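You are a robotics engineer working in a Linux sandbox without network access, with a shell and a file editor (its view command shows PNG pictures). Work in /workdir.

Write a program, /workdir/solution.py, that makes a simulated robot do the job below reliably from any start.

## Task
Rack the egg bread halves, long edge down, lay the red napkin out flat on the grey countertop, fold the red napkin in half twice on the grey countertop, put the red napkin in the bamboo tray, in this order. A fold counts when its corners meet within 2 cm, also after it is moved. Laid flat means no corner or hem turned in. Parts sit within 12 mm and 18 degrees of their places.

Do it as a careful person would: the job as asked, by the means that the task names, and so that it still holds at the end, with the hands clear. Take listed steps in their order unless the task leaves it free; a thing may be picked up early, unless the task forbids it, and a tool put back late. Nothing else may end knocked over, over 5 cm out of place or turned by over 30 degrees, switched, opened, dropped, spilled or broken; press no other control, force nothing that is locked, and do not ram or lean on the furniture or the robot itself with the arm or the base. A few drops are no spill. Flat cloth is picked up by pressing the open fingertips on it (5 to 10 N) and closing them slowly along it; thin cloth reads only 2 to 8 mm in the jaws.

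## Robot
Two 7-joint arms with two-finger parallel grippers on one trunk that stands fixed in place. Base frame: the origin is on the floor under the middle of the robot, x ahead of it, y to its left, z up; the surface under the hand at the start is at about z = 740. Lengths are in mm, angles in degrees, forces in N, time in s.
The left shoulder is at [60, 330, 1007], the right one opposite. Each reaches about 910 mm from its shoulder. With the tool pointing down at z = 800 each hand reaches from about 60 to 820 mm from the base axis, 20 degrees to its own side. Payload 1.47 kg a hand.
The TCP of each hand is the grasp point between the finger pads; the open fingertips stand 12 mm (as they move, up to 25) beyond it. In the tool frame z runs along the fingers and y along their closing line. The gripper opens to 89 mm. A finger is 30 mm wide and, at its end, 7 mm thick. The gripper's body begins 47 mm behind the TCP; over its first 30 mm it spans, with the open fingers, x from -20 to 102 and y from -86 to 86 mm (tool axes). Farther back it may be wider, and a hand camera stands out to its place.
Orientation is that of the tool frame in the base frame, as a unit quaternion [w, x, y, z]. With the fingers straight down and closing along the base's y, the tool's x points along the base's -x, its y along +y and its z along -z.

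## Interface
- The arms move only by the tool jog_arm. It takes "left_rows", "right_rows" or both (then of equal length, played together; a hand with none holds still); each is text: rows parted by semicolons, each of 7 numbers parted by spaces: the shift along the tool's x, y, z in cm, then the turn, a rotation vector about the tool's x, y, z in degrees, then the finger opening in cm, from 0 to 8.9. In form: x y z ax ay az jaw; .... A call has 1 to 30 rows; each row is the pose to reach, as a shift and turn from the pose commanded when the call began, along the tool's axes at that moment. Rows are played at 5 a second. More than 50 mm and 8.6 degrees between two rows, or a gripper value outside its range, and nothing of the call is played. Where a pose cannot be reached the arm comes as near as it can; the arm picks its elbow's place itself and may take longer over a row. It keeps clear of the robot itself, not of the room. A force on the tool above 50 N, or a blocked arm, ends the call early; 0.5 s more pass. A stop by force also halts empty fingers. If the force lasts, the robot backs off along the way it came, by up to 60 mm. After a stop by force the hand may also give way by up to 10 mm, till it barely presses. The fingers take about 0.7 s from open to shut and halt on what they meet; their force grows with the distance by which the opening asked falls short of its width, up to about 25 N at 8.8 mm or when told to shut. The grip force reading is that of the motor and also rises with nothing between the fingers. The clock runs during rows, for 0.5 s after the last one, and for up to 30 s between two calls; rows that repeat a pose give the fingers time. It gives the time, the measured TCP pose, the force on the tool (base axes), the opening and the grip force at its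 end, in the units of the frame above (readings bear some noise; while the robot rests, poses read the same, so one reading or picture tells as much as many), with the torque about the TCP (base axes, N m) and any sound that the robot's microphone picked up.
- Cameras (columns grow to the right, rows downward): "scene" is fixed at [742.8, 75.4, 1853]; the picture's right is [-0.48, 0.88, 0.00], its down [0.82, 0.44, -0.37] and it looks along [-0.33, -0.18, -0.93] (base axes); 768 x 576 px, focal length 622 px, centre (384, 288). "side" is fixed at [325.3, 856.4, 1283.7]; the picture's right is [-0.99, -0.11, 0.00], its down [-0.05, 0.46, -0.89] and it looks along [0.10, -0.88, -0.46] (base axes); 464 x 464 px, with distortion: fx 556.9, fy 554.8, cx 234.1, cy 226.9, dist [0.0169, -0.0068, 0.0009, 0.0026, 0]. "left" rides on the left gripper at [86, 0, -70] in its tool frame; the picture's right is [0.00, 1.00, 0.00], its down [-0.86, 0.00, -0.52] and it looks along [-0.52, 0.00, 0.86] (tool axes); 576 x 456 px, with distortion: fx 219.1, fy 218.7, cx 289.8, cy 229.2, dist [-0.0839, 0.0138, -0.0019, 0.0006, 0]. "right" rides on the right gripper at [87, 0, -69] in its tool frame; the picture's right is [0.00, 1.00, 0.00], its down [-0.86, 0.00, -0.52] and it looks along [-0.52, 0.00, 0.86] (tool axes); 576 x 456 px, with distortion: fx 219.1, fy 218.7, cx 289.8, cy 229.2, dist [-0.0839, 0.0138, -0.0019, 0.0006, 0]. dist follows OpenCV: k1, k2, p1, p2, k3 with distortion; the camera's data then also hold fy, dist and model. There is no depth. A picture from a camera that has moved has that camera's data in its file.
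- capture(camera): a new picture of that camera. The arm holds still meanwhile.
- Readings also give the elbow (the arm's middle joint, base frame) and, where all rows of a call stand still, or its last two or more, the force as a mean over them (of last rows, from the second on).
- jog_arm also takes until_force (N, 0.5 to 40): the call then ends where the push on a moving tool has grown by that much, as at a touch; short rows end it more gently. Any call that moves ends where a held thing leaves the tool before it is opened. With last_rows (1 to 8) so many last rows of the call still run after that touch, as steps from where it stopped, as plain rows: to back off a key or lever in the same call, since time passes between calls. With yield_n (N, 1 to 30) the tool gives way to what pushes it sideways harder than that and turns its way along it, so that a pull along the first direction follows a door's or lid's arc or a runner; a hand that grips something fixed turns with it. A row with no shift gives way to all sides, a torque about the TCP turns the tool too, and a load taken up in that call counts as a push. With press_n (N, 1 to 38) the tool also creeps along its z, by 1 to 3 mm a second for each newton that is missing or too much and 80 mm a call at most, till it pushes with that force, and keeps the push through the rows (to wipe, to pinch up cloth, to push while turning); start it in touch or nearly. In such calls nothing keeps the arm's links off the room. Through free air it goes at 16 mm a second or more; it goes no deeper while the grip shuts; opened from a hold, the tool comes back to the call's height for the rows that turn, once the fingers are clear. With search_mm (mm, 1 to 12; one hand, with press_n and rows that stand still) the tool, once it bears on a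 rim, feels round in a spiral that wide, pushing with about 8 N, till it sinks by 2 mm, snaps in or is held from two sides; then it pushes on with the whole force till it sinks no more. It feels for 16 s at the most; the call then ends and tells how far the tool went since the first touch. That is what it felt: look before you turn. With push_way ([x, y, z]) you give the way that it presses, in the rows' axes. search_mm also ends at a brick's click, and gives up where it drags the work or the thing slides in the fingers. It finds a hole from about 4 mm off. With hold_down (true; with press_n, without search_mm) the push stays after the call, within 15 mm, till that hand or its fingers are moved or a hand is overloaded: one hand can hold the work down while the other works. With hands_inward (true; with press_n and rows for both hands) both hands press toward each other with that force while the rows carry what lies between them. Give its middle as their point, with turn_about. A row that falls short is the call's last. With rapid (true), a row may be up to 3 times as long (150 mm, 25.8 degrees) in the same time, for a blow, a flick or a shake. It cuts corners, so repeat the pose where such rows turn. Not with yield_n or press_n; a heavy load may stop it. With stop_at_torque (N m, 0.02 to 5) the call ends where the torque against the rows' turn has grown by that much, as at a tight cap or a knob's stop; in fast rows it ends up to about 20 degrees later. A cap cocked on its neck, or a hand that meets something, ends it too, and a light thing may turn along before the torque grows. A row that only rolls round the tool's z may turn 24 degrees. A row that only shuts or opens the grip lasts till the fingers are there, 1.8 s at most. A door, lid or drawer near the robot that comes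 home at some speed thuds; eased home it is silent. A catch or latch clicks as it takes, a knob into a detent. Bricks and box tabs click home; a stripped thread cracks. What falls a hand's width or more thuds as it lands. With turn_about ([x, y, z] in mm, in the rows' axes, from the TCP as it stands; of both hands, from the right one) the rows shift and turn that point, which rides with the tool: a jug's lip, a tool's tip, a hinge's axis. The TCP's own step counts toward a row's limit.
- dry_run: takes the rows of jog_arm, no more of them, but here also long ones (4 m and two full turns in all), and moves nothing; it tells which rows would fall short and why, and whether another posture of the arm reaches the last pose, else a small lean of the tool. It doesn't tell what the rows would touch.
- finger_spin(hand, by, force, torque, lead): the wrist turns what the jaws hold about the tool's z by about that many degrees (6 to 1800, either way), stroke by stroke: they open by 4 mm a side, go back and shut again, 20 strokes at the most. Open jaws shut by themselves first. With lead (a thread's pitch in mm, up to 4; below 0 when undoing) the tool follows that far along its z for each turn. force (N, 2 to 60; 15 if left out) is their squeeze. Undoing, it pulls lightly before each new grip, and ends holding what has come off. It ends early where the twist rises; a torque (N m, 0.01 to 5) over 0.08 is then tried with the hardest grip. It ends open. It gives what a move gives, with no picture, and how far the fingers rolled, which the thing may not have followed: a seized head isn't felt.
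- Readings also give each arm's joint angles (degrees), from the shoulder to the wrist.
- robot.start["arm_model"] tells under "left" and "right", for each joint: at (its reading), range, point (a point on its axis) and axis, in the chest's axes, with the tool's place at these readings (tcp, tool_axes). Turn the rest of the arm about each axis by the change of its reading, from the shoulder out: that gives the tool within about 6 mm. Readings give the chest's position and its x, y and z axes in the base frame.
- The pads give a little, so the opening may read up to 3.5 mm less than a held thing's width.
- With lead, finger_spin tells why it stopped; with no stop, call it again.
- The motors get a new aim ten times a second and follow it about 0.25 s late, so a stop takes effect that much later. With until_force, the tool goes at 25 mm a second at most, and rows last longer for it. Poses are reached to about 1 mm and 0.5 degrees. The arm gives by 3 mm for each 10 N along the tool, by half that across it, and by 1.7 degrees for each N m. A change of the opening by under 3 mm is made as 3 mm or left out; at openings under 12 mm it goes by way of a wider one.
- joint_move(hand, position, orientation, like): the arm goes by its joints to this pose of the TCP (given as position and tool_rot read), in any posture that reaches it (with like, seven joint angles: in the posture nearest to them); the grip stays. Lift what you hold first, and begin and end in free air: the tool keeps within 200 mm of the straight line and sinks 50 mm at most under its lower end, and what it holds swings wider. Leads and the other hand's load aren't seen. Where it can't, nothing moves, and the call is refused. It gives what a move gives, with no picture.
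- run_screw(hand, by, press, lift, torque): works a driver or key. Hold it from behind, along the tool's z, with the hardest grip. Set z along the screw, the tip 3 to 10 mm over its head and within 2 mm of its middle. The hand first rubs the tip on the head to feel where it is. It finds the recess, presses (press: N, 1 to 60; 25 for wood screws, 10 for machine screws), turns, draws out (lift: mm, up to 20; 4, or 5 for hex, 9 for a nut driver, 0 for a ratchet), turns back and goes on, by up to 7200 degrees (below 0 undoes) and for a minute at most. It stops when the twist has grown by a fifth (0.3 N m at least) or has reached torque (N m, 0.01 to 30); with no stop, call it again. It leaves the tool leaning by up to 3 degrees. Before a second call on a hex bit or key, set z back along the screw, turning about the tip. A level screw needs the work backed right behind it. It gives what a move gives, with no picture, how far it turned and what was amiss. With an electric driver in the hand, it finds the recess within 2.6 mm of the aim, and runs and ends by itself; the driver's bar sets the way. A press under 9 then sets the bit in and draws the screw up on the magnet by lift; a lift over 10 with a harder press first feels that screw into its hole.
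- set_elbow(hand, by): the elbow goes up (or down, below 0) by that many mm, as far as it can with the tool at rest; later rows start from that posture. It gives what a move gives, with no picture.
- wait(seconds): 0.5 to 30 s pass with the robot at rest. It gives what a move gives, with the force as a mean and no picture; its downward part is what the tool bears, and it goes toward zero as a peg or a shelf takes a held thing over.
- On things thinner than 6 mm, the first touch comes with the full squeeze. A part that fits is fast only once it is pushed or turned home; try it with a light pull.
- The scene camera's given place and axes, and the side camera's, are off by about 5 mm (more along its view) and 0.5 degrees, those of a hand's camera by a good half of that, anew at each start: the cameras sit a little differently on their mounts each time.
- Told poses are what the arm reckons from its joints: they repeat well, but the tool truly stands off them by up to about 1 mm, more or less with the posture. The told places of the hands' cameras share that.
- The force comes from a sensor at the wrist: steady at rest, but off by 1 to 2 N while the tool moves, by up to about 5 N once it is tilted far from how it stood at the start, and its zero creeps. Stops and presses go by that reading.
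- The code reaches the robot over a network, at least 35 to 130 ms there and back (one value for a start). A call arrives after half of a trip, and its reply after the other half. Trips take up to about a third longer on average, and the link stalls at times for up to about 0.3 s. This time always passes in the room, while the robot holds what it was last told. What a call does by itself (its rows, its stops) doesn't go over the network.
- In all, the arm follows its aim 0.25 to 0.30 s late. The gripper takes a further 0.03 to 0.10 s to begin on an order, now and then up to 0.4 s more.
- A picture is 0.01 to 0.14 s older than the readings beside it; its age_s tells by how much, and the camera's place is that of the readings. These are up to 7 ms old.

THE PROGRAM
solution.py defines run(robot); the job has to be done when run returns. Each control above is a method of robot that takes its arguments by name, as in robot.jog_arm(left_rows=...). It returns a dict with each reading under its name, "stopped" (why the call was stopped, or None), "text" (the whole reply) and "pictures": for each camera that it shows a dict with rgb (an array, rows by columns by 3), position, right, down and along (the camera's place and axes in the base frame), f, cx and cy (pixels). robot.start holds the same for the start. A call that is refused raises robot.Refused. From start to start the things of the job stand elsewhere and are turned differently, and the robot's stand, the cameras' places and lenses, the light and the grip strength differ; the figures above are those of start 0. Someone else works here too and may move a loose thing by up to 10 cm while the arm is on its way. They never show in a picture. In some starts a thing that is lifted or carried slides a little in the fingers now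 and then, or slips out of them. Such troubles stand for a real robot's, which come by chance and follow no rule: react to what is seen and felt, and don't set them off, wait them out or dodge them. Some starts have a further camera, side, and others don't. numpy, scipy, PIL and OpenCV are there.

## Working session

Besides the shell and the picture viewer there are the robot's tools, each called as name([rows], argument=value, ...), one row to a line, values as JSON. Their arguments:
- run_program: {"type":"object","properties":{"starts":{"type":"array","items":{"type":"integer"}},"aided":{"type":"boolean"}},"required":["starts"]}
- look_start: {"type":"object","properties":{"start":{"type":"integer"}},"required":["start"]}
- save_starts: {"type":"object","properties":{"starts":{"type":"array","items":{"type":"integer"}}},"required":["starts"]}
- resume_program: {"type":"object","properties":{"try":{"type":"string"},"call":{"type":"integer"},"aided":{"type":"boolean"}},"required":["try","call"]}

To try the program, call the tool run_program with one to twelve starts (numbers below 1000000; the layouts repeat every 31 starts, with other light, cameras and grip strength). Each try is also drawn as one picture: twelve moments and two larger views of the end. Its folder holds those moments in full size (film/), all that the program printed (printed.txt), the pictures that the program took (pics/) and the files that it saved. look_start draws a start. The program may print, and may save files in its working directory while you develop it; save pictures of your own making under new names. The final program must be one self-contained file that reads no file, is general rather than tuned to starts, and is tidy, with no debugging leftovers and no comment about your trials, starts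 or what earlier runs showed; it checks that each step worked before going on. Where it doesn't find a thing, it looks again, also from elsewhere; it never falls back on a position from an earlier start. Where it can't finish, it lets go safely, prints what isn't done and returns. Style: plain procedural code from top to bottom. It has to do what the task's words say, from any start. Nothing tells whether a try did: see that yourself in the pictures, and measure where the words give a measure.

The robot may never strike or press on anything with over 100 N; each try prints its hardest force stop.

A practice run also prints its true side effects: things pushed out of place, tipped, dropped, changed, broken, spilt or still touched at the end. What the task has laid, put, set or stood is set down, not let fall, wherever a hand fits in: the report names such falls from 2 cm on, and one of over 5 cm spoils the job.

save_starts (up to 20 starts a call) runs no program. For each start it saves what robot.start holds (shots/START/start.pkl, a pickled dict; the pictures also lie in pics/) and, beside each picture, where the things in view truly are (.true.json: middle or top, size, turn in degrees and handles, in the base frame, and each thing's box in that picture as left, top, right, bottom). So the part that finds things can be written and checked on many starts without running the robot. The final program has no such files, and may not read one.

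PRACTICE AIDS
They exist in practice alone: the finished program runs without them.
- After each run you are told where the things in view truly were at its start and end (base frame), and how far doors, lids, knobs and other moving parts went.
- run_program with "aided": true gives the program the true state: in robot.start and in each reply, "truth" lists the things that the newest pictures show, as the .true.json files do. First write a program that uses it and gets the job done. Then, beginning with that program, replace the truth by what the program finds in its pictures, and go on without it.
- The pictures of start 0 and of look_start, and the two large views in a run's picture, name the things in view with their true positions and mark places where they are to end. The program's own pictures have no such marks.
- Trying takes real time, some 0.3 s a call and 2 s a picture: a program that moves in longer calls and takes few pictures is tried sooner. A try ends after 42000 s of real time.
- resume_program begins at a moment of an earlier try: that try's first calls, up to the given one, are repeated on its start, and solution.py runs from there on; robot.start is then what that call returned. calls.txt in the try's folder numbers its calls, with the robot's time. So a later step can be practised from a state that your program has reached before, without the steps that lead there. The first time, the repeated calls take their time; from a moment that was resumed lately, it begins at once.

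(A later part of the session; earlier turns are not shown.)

```bash
cd /workdir; ls; wc -l src/*; cat src/a_motion.py
```

```text
__pycache__
dev
pics
runs
shots
solution.py
src
src_033
src_037
start0
tools
view
  248 src/a_motion.py
  312 src/b_vision.py
  321 src/c_bread.py
   84 src/dev_log.py
   97 src/e_eyes.py
  286 src/f_cloth.py
  335 src/g_folds.py
   52 src/h_job.py
 1735 total
import collections
import itertools
import math

import cv2
import numpy as np
from scipy import ndimage
from scipy.interpolate import CubicHermiteSpline
from scipy.spatial.transform import Rotation

HANDS = ('left', 'right')
SIDES = {'left': 1, 'right': -1}
TABLE = 740.0
KEEP = float('nan')
UP = np.array([0.0, 0.0, 1.0])

BREAD = np.array([93.0, 49.0, 17.0])
PLATE = np.array([112.0, 128.0, 6.0])
SLOTS = (39.0, 13.0, -13.0, -39.0)
TRAY = np.array([220.0, 220.0, 30.0])
SIDE = 330.0
ROUNDS = 5

now = {}
jaws = {}
greys = {}
mounts = {}
room = {}


class Trouble(Exception):
    """A step could not be done."""


# ---------------------------------------------------------------- geometry

def wrap(angle, period=360.0):
    return (angle + period / 2) % period - period / 2


def unit(angle):
    return np.array([math.cos(math.radians(angle)), math.sin(math.radians(angle))])


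def heading(vector):
    return math.degrees(math.atan2(vector[1], vector[0]))


def length(vector):
    return float(np.linalg.norm(vector))


def spot(xy, z):
    return np.array([xy[0], xy[1], z], float)


def level(yaw):
    """Axes with x along yaw and z up."""
    return Rotation.from_rotvec(UP * yaw, degrees=True).as_matrix()


def frame(yaw, lean=(0, 0)):
    """Tool axes: fingers down, camera toward yaw, then the wrist leant along lean (degrees)."""
    c, s = unit(yaw)
    upright = np.array([[c, s, 0], [s, -c, 0], [0, 0, -1]])
    return Rotation.from_rotvec([-lean[1], lean[0], 0], degrees=True).as_matrix() @ upright


def yaw_and_lean(axes):
    back = -axes[:, 2]
    tilt = math.degrees(math.atan2(length(back[:2]), back[2]))
    lean = back[:2] * tilt / max(length(back[:2]), 1e-9)
    upright = Rotation.from_rotvec([lean[1], -lean[0], 0], degrees=True).as_matrix() @ axes
    return heading(upright[:, 0]), lean


def tip_length(opening):
    """How far the fingertips stand beyond the TCP."""
    return math.sqrt(55 ** 2 - (opening / 2 - 8.5) ** 2) - 29.7


def shoulder(hand):
    return np.array(now['chest position']) + now['arm_model'][hand]['point'][0]


def slack(hand, point, lean=(0, 0)):
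    """Reach that the arm has to spare at this pose (mm)."""
    along = frame(0, lean)[:, 2]
    wrist = np.asarray(point, float) - 247 * along - shoulder(hand)
    axial = wrist @ along
    return 649 - math.hypot(axial, length(wrist - axial * along) - 76)


def outward(hand, point):
    return heading(np.asarray(point)[:2] - shoulder(hand)[:2])


def easy_yaw(hand, point, yaw):
    """Of the two yaws with the same closing line, the one farther from the wrist's stop."""
    base = outward(hand, point)
    return base + wrap(yaw - base, 180)


def reach_lean(hand, point, spare=25):
    """The least lean toward the shoulder that brings the point within reach."""
    toward = -unit(outward(hand, point))
    for tilt in range(0, 60, 2):
        if slack(hand, point, toward * tilt) >= spare:
            break
    return toward * tilt


def leans_to_reach(hand, tip, yaw, most_along, most_across):
    """The least leans, along yaw and across it, with which the fingertips get to a point; None if they cannot.

    As far as it can, the wrist also keeps away from the wall and from the shoulder.
    """
    def cost(leans):
        wrist = tip[:2] + 4.6 * sum(leans)
        cramped = 2 * max(room['wall'] + 62 - wrist[1], 0) + max(245 - (wrist - shoulder(hand)[:2]) @ unit(outward(hand, tip)), 0)
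        return length(leans[0]) + 4 * length(leans[1]) + cramped

    along = np.outer(range(-most_along, most_along + 1, 2), unit(yaw))
    across = np.outer(range(-most_across, most_across + 1), unit(yaw + 90))
    for leans in sorted(itertools.product(along, across), key=cost):
        if slack(hand, tip - 24 * frame(yaw, sum(leans))[:, 2], sum(leans)) >= 10:
            return leans
    return None


# ---------------------------------------------------------------- motion

def note(reply):
    now.update({key: value for key, value in reply.items() if key != 'pictures' and value is not None})
    now['stopped'] = reply.get('stopped')
    return reply


def position(hand):
    return np.array(now[hand + '_position'], float)


def axes_of(hand):
    w, x, y, z = now[hand + '_tool_rot']
    return Rotation.from_quat([x, y, z, w]).as_matrix()


def opening(hand):
    return now[hand + '_opening']


def force(hand):
    return np.array(now[hand + '_force'], float)


def at(xy=(KEEP, KEEP), z=KEEP, yaw=KEEP, lean=(KEEP, KEEP), jaw=KEEP):
    """A waypoint; what is left out stays as it was."""
    return np.array([xy[0], xy[1], z, yaw, lean[0], lean[1], jaw], float)


def pose(point, axes=None, jaw=KEEP):
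    """A waypoint from a point and tool axes."""
    return at(point, point[2], *(() if axes is None else yaw_and_lean(axes)), jaw=jaw)


def reaching(hand, xy, z, yaw=KEEP, lean=(0, 0), jaw=KEEP):
    """A waypoint, leant further toward the shoulder if it would be out of reach."""
    toward = -unit(outward(hand, xy))
    more = next((tilt for tilt in range(0, 56, 2) if slack(hand, spot(xy, z), lean + toward * tilt) >= 14), 56)
    return at(xy, z, yaw, lean + toward * more, jaw)


def here(hand):
    return pose(position(hand), axes_of(hand), jaws[hand])


def play(robot, rows, **options):
    """Plays rows (mm and degrees, in tool axes) for one hand or both."""
    text = {hand + '_rows': '; '.join(' '.join(f'{v:.3f}' for v in np.multiply(row, [.1, .1, .1, 1, 1, 1, .1]))
                                     for row in rows[hand]) for hand in rows}
    note(robot.jog_arm(**text, **options))
    for hand in rows:
        jaws[hand] = rows[hand][-1][6]
    return not now['stopped']


def waypoints(hand, targets):
    """Fills in a hand's waypoints, with yaws that keep the wrist off its stop."""
    path = [here(hand)]
    base = outward(hand, path[0][:2])
    roll = now[hand + '_joint angles'][6] * SIDES[hand]
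    path[0][3] = base + roll + wrap(path[0][3] - base - roll)
    for target in targets:
        point = np.where(np.isnan(target), path[-1], target)
        if not np.isnan(target[3]):
            base = outward(hand, point[:2])
            near = path[-1][3] + wrap(point[3] - path[-1][3])
            point[3] = near if abs(near - base) < 185 else base + wrap(point[3] - base)
        path.append(point)
    return path


def move(robot, targets, step=45, turn=8, hold=0, **options):
    """Moves the hands together through their waypoints; False where the robot stopped on the way."""
    paths = {hand: waypoints(hand, np.atleast_2d(points)) for hand, points in targets.items()}
    poses = {hand: [] for hand in paths}
    for leg in range(len(next(iter(paths.values()))) - 1):
        spans = {hand: path[leg + 1] - path[leg] for hand, path in paths.items()}
        count = max(max(math.ceil(length(span[:3]) / step), math.ceil((abs(span[3]) + length(span[4:6])) / turn), 1)
                    for span in spans.values())
        for hand, path in paths.items():
            poses[hand] += [path[leg] + spans[hand] * k / count for k in range(1, count + 1)]
    for hand in poses:
        poses[hand] += [poses[hand][-1]] * hold
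    for first in range(0, len(next(iter(poses.values()))), 30):
        rows = {}
        for hand in poses:
            start, axes = position(hand), axes_of(hand)
            rows[hand] = [[*(axes.T @ (pose[:3] - start)),
                           *Rotation.from_matrix(axes.T @ frame(pose[3], pose[4:6])).as_rotvec(degrees=True), pose[6]]
                          for pose in poses[hand][first:first + 30]]
        try:
            if not play(robot, rows, **options):
                return False
        except robot.Refused:
            return False
    return all(length(position(hand) - paths[hand][-1][:3]) < 12 for hand in paths)


def dwell(robot, hands, rows=2, jaw=None, **options):
    """Rows in place, at a new opening if one is given."""
    return play(robot, {hand: [[0, 0, 0, 0, 0, 0, jaws[hand] if jaw is None else jaw]] * rows for hand in hands}, **options)


def repose(robot, hand, target):
    """Brings the arm to a waypoint by its joints, with the elbow up and off the wall; the grip stays."""
    target = np.where(np.isnan(target), here(hand), target)
    x, y, z, w = Rotation.from_matrix(frame(target[3], target[4:6])).as_quat()
    side = SIDES[hand]
    swing = outward(hand, target)
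    stretch = length(target[:2] + 4 * target[4:6] - shoulder(hand)[:2])
    upper = min(swing, max(-room['wall'] - 480, 0) / 3) if hand == 'right' and stretch < 440 else swing
    like = [-side * upper, (stretch - 440) / 7, side * (upper - swing), min(200 - stretch / 6, 160), 0, 60, side * wrap(target[3] - swing)]
    try:
        note(robot.joint_move(hand=hand, position=target[:3].tolist(), orientation=[w, x, y, z], like=[float(v) for v in like]))
    except robot.Refused:
        return move(robot, {hand: target})
    return length(position(hand) - target[:3]) < 12
```

```bash
cd /workdir; cat src/g_folds.py src/h_job.py
```

```text
# ---------------------------------------------------------------- folding
#
# For each fold the napkin is lifted along its middle line, so that its halves hang side by side, and laid down again.

LAYERS = 2.45  # the jaws read more than this on four layers of cloth
NEAT = 10.0  # the mismatch up to which the corners of the folded napkin meet
BULGE = 3.0  # how far the round creases draw the middle of its outline to their side
Edge = collections.namedtuple('Edge', 'xy tangent colour pale')


def hem_between(start, end):
    """The hem from one corner to the next: its middle, its heading, its colour and which way its pale end lies."""
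    return Edge((start.xy + end.xy) / 2, heading(end.xy - start.xy), start.place[1], 1 if start.place[0] else -1)


def aim_at(robot, edges, depth, width, aside=0):
    """Hovers over the middle of each edge and finds it anew by the checks; returns the grips, or None if it has moved."""
    def grip_for(xy, tangent):
        return Grip(xy + depth * unit(tangent + 90) + aside * unit(tangent), tangent - 90, width)

    move(robot, {hand: over(hand, grip_for(edge.xy, edge.tangent), 62) for hand, edge in edges.items()}, hold=1)
    grips = {}
    for hand, edge in edges.items():
        along, inward = unit(edge.tangent), unit(edge.tangent + 90)
        sought = edge.xy + edge.pale * (PERIOD - STRIPE) / 2 * along
        found = marks(look(robot, hand), sought, 15, [(HEMS[0][0], edge.colour)], edge.tangent + np.arange(-6, 7, 2), pitch=1.0, size=38)
        log('  aim', hand, found and (round(found[0].score, 2), (found[0].xy - sought).round().tolist())) #DEV
        if not found or abs((found[0].xy - sought) @ along) > 11:
            say('  NO AIM', hand, found and (round(found[0].score, 2), (found[0].xy - sought).round().tolist())) #DEV
            return None
        shift = found[0].xy - sought
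        grips[hand] = grip_for(edge.xy + shift @ along * along + np.clip(shift @ inward, -5, 4) * inward, (found[0].yaw + edge.tangent) / 2)
    return grips


def fold_once(robot, corners):
    """Folds the flat napkin so that its crease lies on the near side."""
    hems = {'right': hem_between(*corners[:2]), 'left': hem_between(*corners[2:])}
    for _ in range(3):
        grips = aim_at(robot, hems, 15, 40)
        if not grips:
            break
        gather(robot, grips)
        hems = {hand: hem for hand, hem in hems.items() if not has_cloth(hand, 1.3)}
        if not hems:
            break
        say('  missed', *hems) #DEV
    if hems:
        return let_go(robot)
    gap = length((position('left') - position('right'))[:2])
    crease = room['work'] - (125, 0)

    def both(back, z, lean):
        return {hand: reaching(hand, crease + (back, SIDES[hand] * gap / 2), z, 90 * SIDES[hand], (-lean, 0)) for hand in HANDS}

    if not (move(robot, {hand: at(z=900) for hand in HANDS}, step=25) and together(robot, [both(260, 945, 0)], step=25, turn=5, hold=1)
            and together(robot, [both(215, 905, 0), both(150, 885, 5), both(25, 776, 25), both(0, 772, 25)], step=22)):
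        say('  fold 1 stopped', now['stopped']) #DEV
        return let_go(robot)
    move(robot, {hand: at(z=774, jaw=18) for hand in HANDS}, hold=2)
    together(robot, [both(-30, 820, 25), both(-20, 870, 10)], step=20)
    room['napkin'] = crease + (78, 0)
    return True


def crease_of(robot, corners):
    """Looks at the halved napkin; returns its crease if its corners meet, else None."""
    pictures, cloth = view_napkin(robot)
    middle, long, short, yaw = box_of(cloth)
    far = unit(wrap(yaw - 90, 180))
    tops = [marks(pictures[hand], middle + far * short / 2 + SIDES[hand] * long / 2 * unit(heading(far) + 90), 22, [corner.place],
                  heading(far) + 180 + (SIDES[hand] - 1) * 45 + np.arange(-9, 10, 3), least=0.5)
            for hand, corner in (('right', corners[1]), ('left', corners[2]))]
    say('half', round(long), round(short), [round(t[0].score, 2) for t in tops if t], true_half()) #DEV
    if not all(tops) or long > SIDE + 16 or not SIDE / 2 - 8 < short < SIDE / 2 + 12:
        return None
    hem = hem_between(tops[0][0], tops[1][0])
    return Edge(hem.xy - far * ((hem.xy - middle) @ far + short / 2), heading(far) - 90, SIDE - hem.colour, -hem.pale)


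def pinch_crease(robot, crease):
    """The left hand pinches up both layers at the middle of the crease; it spreads out again a pinch of one layer."""
    along, aside = unit(crease.tangent), -3
    for depth in (17, 11, 20, 14, 17):
        grips = aim_at(robot, {'left': crease}, depth, 50, aside)
        if not grips:
            return False
        crease = crease._replace(xy=crease.xy + ((grips['left'].xy - crease.xy) @ along - aside) * along)
        gather(robot, grips, press=PRESS())
        room['M'] = room.get('M', []) + [opening('left')] #DEV
        if LAYERS < opening('left') < 5:
            return True
        look(robot, 'left'); look(robot, 'right') #DEV
        dwell(robot, ['left'], 2, press_n=4)
        play(robot, {'left': [[0, 0, tip_length(0) - tip_length(jaw), 0, 0, k % 2, jaw]
                              for k, jaw in enumerate(np.linspace(0, 50, 10)[1:])]}, press_n=4)
        move(robot, {'left': at(z=800)}, step=15)
    say('  M failed', room.pop('M')) #DEV
    return False


def take_ridge(robot, peak, far):
    """The right hand straddles the ridge near its peak, strokes it upright from there outward and closes on it."""
    for lowest in (12, 9, 6):
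        move(robot, {'right': at(peak + 72 * far, TABLE + 90, heading(far), 12 * far, 50)})
        move(robot, {'right': at(z=TABLE + 28 + tip_length(50))}, step=25, hold=1)
        move(robot, {'right': [at(z=TABLE + 28 + tip_length(13), jaw=13), at(), at(), at(peak + 112 * far, lean=4 * far), at(jaw=9), at(),
                               *(at(z=TABLE + height + tip_length(9)) for height in np.linspace(28, lowest, 5)[1:])]}, step=10, hold=1)
        dwell(robot, ['right'], 2, 0)
        squeeze(robot, ['right'])
        say('  M', room.pop('M', ''), 'E', opening('right')) #DEV
        if LAYERS < opening('right') < 6:
            return has_cloth('left')
        too_low = opening('right') < LAYERS
        move(robot, {'right': [at(jaw=40), at(), at(z=TABLE + 90)]}, step=25)
        if too_low:
            move(robot, {'left': at(z=position('left')[2] + 12)}, step=6)
    return False


def fold_again(robot, crease):
    """Folds the halved napkin: the left hand raises the middle of the crease, and the right takes the ridge that forms."""
    far = unit(crease.tangent + 90)
    repose(robot, 'right', reaching('right', crease.xy + 195 * far, 900, heading(far), 8 * far))
    repose(robot, 'left', at(crease.xy + 10 * far, 880, heading(-far), (0, 0)))
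    if not pinch_crease(robot, crease):
        return False
    peak = position('left')[:2] - 35 * far
    move(robot, {'left': at(peak, 800, lean=-15 * far), 'right': at(crease.xy + 150 * far, 850)}, step=10, hold=1)
    look(robot, 'right') #DEV
    if not (has_cloth('left') and take_ridge(robot, peak, far)):
        say('  no ridge', opening('left'), opening('right')) #DEV
        return let_go(robot)
    span = position('left') - position('right')
    slope = math.degrees(math.asin(span[2] / length(span)))
    rest, gap = length(span) * unit(0.4 * slope)[::-1]
    leans = {'left': -15 - 0.6 * slope, 'right': 4 - 0.6 * slope}

    def both(centre, z, lean, along=unit(0)):
        return {hand: at(centre - SIDES[hand] * gap / 2 * along, z + (hand == 'left') * rest * min((z - 770) / 90, 1),
                         heading(-SIDES[hand] * along), leans[hand] * along + (0, -lean)) for hand in HANDS}

    end = room['work'] + (-60, -140)
    legs = [both(end + (0, back), z, lean) for back, z, lean in
            ((260, 932, 0), (215, 890, 0), (130, 868, 10), (45, 795, 42), (0, 780, 42), (-45, 825, 42), (-30, 890, 0))]
    together(robot, [both((position('left') + position('right'))[:2] / 2, 860, 0, far)], step=20)
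    together(robot, legs[:1], step=22, turn=5, hold=1)
    look(robot, 'right'); say('  hang', opening('left'), opening('right'), has_truth() and (ncorners()[:, 2] - 740).round()) #DEV
    if not together(robot, legs[1:5], step=22):
        say('  lay stopped', now['stopped']) #DEV
        return let_go(robot)
    dwell(robot, HANDS, 2, 26)
    together(robot, legs[5:], step=18)
    move(robot, {'left': at(position('left')[:2] + (-20, 170), 940, -140, (0, 0)), 'right': at(position('right')[:2] + (20, 0), 920, lean=(0, 0))})
    room['napkin'] = end + (0, 78)
    return True


def mismatch(picture, cloth, yaw, place):
    """How far the top layer's corner, found by its checks, falls short of the folded napkin's outline; yaw leads to that corner."""
    axes = level(yaw)[:2, :2]
    local = cloth @ axes
    tip = axes @ [local[local[:, 1 - k] > local[:, 1 - k].max() - 60, k].max() for k in (0, 1)]
    top = marks(picture, tip - axes @ (9, 9), 15, [place], yaw + 180 + np.arange(-9, 10, 3), pitch=1.0, size=70, least=0.7, margin=-4)
    _, long, short, _ = box_of(cloth)
    room['fit'] = round(long), round(short), top and (((top[0].xy - tip) @ axes).round().tolist(), round(top[0].score, 2)) #DEV
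    if not top or short < SIDE / 2 - 10:
        return math.inf
    return max(length(top[0].xy - tip), long - SIDE / 2 - 6)


def quarter_of(robot, place):
    """Looks at the twice folded napkin; returns the grip on its last crease, the points that it covers and its mismatch."""
    pictures, cloth = view_napkin(robot)
    middle, _, _, yaw = box_of(cloth)
    yaw = wrap(yaw, 90)
    local = (cloth - middle) @ level(yaw)[:2, :2]
    grip = Grip(middle + (local[np.abs(local[:, 0]) < 20, 1].min() + 1) * unit(yaw + 90), yaw, 30)
    off = mismatch(pictures['left'], cloth, yaw, place)
    say('quarter', round(min(off, 99)), room['fit'], round(yaw), true_quarter()) #DEV
    return grip, cloth, off


# ---------------------------------------------------------------- into the tray
#
# Hung from one hand, the folded napkin would curl and its layers part. So it is towed, with its tail always borne up.

TRAIL = 110.0  # how far behind the fingers the point lies about which the towed napkin turns


def still_covers(picture, cloth):
    """Whether the napkin still lies on these points, and not beside them."""
    middle, long, short, yaw = box_of(cloth)
    offsets = plane((0, 0), long / 2 + 30, 0, 3)
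    points = spot(middle, TABLE + 3) + offsets @ level(yaw).T
    depth = ((long / 2, short / 2) - np.abs(offsets[..., :2])).min(-1)
    sure = (sample(picture, 'seen', points) > 0.99) & (np.abs(depth) > 7)
    wrong = (closed(sample(picture, 'tone', points) > 0.4, 3) != (depth > 0))[sure].mean()
    log('  covers', wrong) #DEV
    return wrong < 0.04


def take_edge(robot, grip, cloth):
    """With one fingertip resting on the napkin, the other sweeps the last crease up against it; True if all layers are held."""
    repose(robot, 'right', at(grip.xy, 900, grip.yaw, (0, 0)))
    move(robot, {'right': over('right', grip, 60)}, hold=1)
    if not still_covers(look(robot, 'right'), cloth):
        say('  MOVED') #DEV
        return False
    move(robot, {'right': over('right', grip, 7)}, step=25)
    dwell(robot, ['right'], 3, press_n=6)
    play(robot, {'right': [[0, (max(jaw, 5) - grip.width) / 2, tip_length(grip.width) - tip_length(jaw), 0, 0, 0, jaw]
                           for jaw in np.linspace(grip.width, 0, 11)[1:]]}, press_n=6)
    play(robot, {'right': [[0, 0, -rise, 0, 0, 0, 0] for rise in (1.5, 3, 4, 4, 4)]})
    squeeze(robot, ['right'])
    say('  edge', opening('right')) #DEV
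    if LAYERS < opening('right') < 6:
        return True
    dwell(robot, ['right'], 2, 26)
    move(robot, {'right': at(grip.xy, 820)}, step=15)
    return False


def track_tray(picture):
    """Renews the tray's place from a near picture; False if it is not seen."""
    clear = {**picture, 'seen': picture['seen'] * ~grown(closed(picture['red'] > 0.5, 12), 8)}
    middle, yaw, quality = find_lying(clear, 'warm', TRAY, 20, room['tray'][0], 260)
    log('  tray', middle.round(), round(yaw), round(quality, 2)) #DEV
    if quality > 0.55:
        room['tray'] = middle, wrap(yaw, 90)
    else: say('  TRAY NOT SEEN', quality) #DEV
    return quality > 0.55


def view_tray(robot):
    """Looks into the tray from above with the empty right hand."""
    for _ in range(3):
        middle, yaw = room['tray']
        move(robot, {'right': at(z=max(position('right')[2], 880), jaw=88)})
        repose(robot, 'right', reaching('right', middle + (0, 20), 930, yaw + 90))
        picture = look(robot, 'right')
        if not track_tray(picture):
            room['tray'] = search(robot, tray_in) or room['tray']
        if length(room['tray'][0] - middle) < 25:
            break
    return picture


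def in_tray(left):
    """The point this far to the left on the line along which the fingers cross the tray."""
    middle, yaw = room['tray']
    return middle - 2 * unit(yaw) + left * unit(yaw + 90)


def tow_to_tray(robot):
    """Steers the held napkin over the countertop into line with the tray, and its front over the left rim."""
    seen = tray_in(look(robot, 'scene'))
    if seen and length(seen[0] - room['tray'][0]) > 30:
        say('  TRAY MOVED', seen, room['tray']) #DEV
        room['tray'] = seen
    start, behind = position('right')[:2], unit(here('right')[3] + 90)
    first, last = start + TRAIL * behind, in_tray(60 + TRAIL)
    run = abs(last[1] - first[1])
    track = CubicHermiteSpline([0, 1], [first, last], [-run * behind, -run * unit(room['tray'][1] + 90)])
    ways = {share: heading(track(share, 1)) for share in np.linspace(0, 1, 17)[1:]}
    path = [at(track(share) + TRAIL * unit(way), min(790 + 150 * share, 822), way + 90, (0, 0)) for share, way in ways.items()]
    move(robot, {'right': path}, step=18, turn=6, hold=1)


def lower_into_tray(robot):
    """Draws the napkin on till its tail is off the rim and lets go, with the wrist leant away from the wall."""
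    track_tray(look(robot, 'right'))
    room['hang'] = true_in_tray(), opening('right') #DEV
    yaw = room['tray'][1]

    def tips_at(left, height, lean, jaw=KEEP):
        axes = frame(yaw, lean * unit(yaw + 90))
        return pose(spot(in_tray(left), TABLE + height) - tip_length(0) * axes[:, 2], axes, jaw)

    path = [tips_at(0, 50, 4), tips_at(-45, 30, 11), tips_at(-72, 15, 13)]
    move(robot, {'right': path}, step=14)
    if length(position('right') - path[-1][:3]) > 5: say('  SHORT of end', position('right') - path[-1][:3], now['stopped']) #DEV
    dwell(robot, ['right'], 2, 18)
    move(robot, {'right': [tips_at(-75, 40, 13), tips_at(-70, 70, 13), at(in_tray(20), 930, lean=(0, 0))]}, step=15)


def steps_in_tray(robot, place):
    """How many of the napkin's steps hold: 2 with its corners together, 3 if it also lies square in the middle of the tray."""
    picture = view_tray(robot)
    picture['position'] -= 8 * UP
    middle, yaw = room['tray']
    points = spot(middle, TABLE + 2) + plane((0, 0), TRAY[0] / 2 - 10, 0, 1.5) @ level(yaw).T
    parts = blobs(opened((sample(picture, 'warm', points) < 0.5) & (sample(picture, 'seen', points) > 0.5), 3), 4000)
    if not parts:
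        say('TRAY empty') #DEV
        return 1
    cloth = points[parts[0]][:, :2]
    centre, long, short, turn = box_of(cloth)
    centre, turn = centre + BULGE * (unit(yaw) + unit(yaw + 90)), wrap(turn - yaw, 90)
    off = mismatch(picture, cloth, yaw + turn, place)
    filled = len(cloth) * 1.5 ** 2 / (long * short)
    say('TRAY', (centre - middle).round(), round(turn), round(filled, 2), round(min(off, 99)), room['fit'], 'true', true_tray()) #DEV
    if filled < 0.9 or off > 1.5 * NEAT:
        return 1
    return 2 + (length(centre - middle) < 11 and abs(turn) < 15)


def fetch(robot):
    """Finds the napkin, and if it lies in or on the tray, brings it back to the working place."""
    found = search(robot, napkin_in)
    if not found:
        raise Trouble('the napkin was not found')
    room['napkin'] = found[0]
    for _ in range(3):
        if np.abs(room['napkin'] - room['tray'][0]).max() > 210:
            return
        stand_aside(robot, 'left')
        picture = view_tray(robot)
        middle, yaw = room['tray']
        offsets = plane((0, 0), 260, 0, 2)
        points = spot(middle, TABLE + 10) + offsets @ level(yaw).T
        depth = ndimage.distance_transform_edt(closed(sample(picture, 'red', points) * sample(picture, 'seen', points) > 0.5, 4))
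        depth[np.abs(np.abs(offsets).max(-1) - TRAY[0] / 2) < 45] = 0
        if depth.max() < 4:
            return
        grip = Grip(points.reshape(-1, 3)[depth.argmax(), :2], yaw + 90, 44)
        move(robot, {'right': over('right', grip, 90)})
        if pinch(robot, {'right': grip}, 14):
            end = room['work'] + (-30, 60)
            move(robot, {'right': [at(z=1100), reaching('right', end - (0, 200), 1100, 45)]}, step=30, turn=5)
            move(robot, {'right': [reaching('right', end - (0, 180), 930), reaching('right', end, 790), reaching('right', end, 770)]}, step=25)
            room['napkin'] = room['work'] - (30, 20)
        let_go(robot)


# ---------------------------------------------------------------- the job

NAPKIN_STEPS = ['lay the napkin out flat', 'fold it twice', 'put it in the tray']


def move_to_tray(robot, place, anyway):
    """Tows the twice folded napkin into the tray if its corners meet, or anyway; returns how many of its steps are then done."""
    for _ in range(4):
        grip, cloth, off = quarter_of(robot, place)
        if off > NEAT and not anyway:
            return 1
        stand_aside(robot, 'left')
        if take_edge(robot, grip, cloth):
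            tow_to_tray(robot)
            lower_into_tray(robot)
            return steps_in_tray(robot, place)
    return 1 + (off <= NEAT)


def napkin_round(robot, last):
    """Goes once through the napkin's steps, for as long as they work; returns how many of them are done."""
    fetch(robot)
    corners = flatten(robot)
    crease = fold_once(robot, corners) and crease_of(robot, corners)
    if not (crease and fold_again(robot, crease)):
        return 1
    return move_to_tray(robot, corners[2].place, last)


def run(robot):
    note(robot.start)
    jaws.update({hand: min(opening(hand), 88) for hand in HANDS})
    breads, done = len(SLOTS), 0
    try:
        survey(robot)
        breads = rack_breads(robot)
        say('bread', breads, now['time']) #DEV
        room['work'] = np.array([np.clip(room['front'] + 190, 520, 565), max(75, room['rack'][0][1] + 385)])
        for rounds_left in reversed(range(ROUNDS)):
            done = napkin_round(robot, rounds_left == 0)
            if done == 3:
                break
    except (Trouble, robot.Refused) as trouble:
        print('Stopped:', trouble)
        put_back(robot)
        let_go(robot)
    for hand in HANDS:
        stand_aside(robot, hand)
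    to_do = [f'rack {breads} of the bread halves'] * bool(breads) + NAPKIN_STEPS[done:]
    print('Not done: ' + '; '.join(to_do) if to_do else 'Done.')
```

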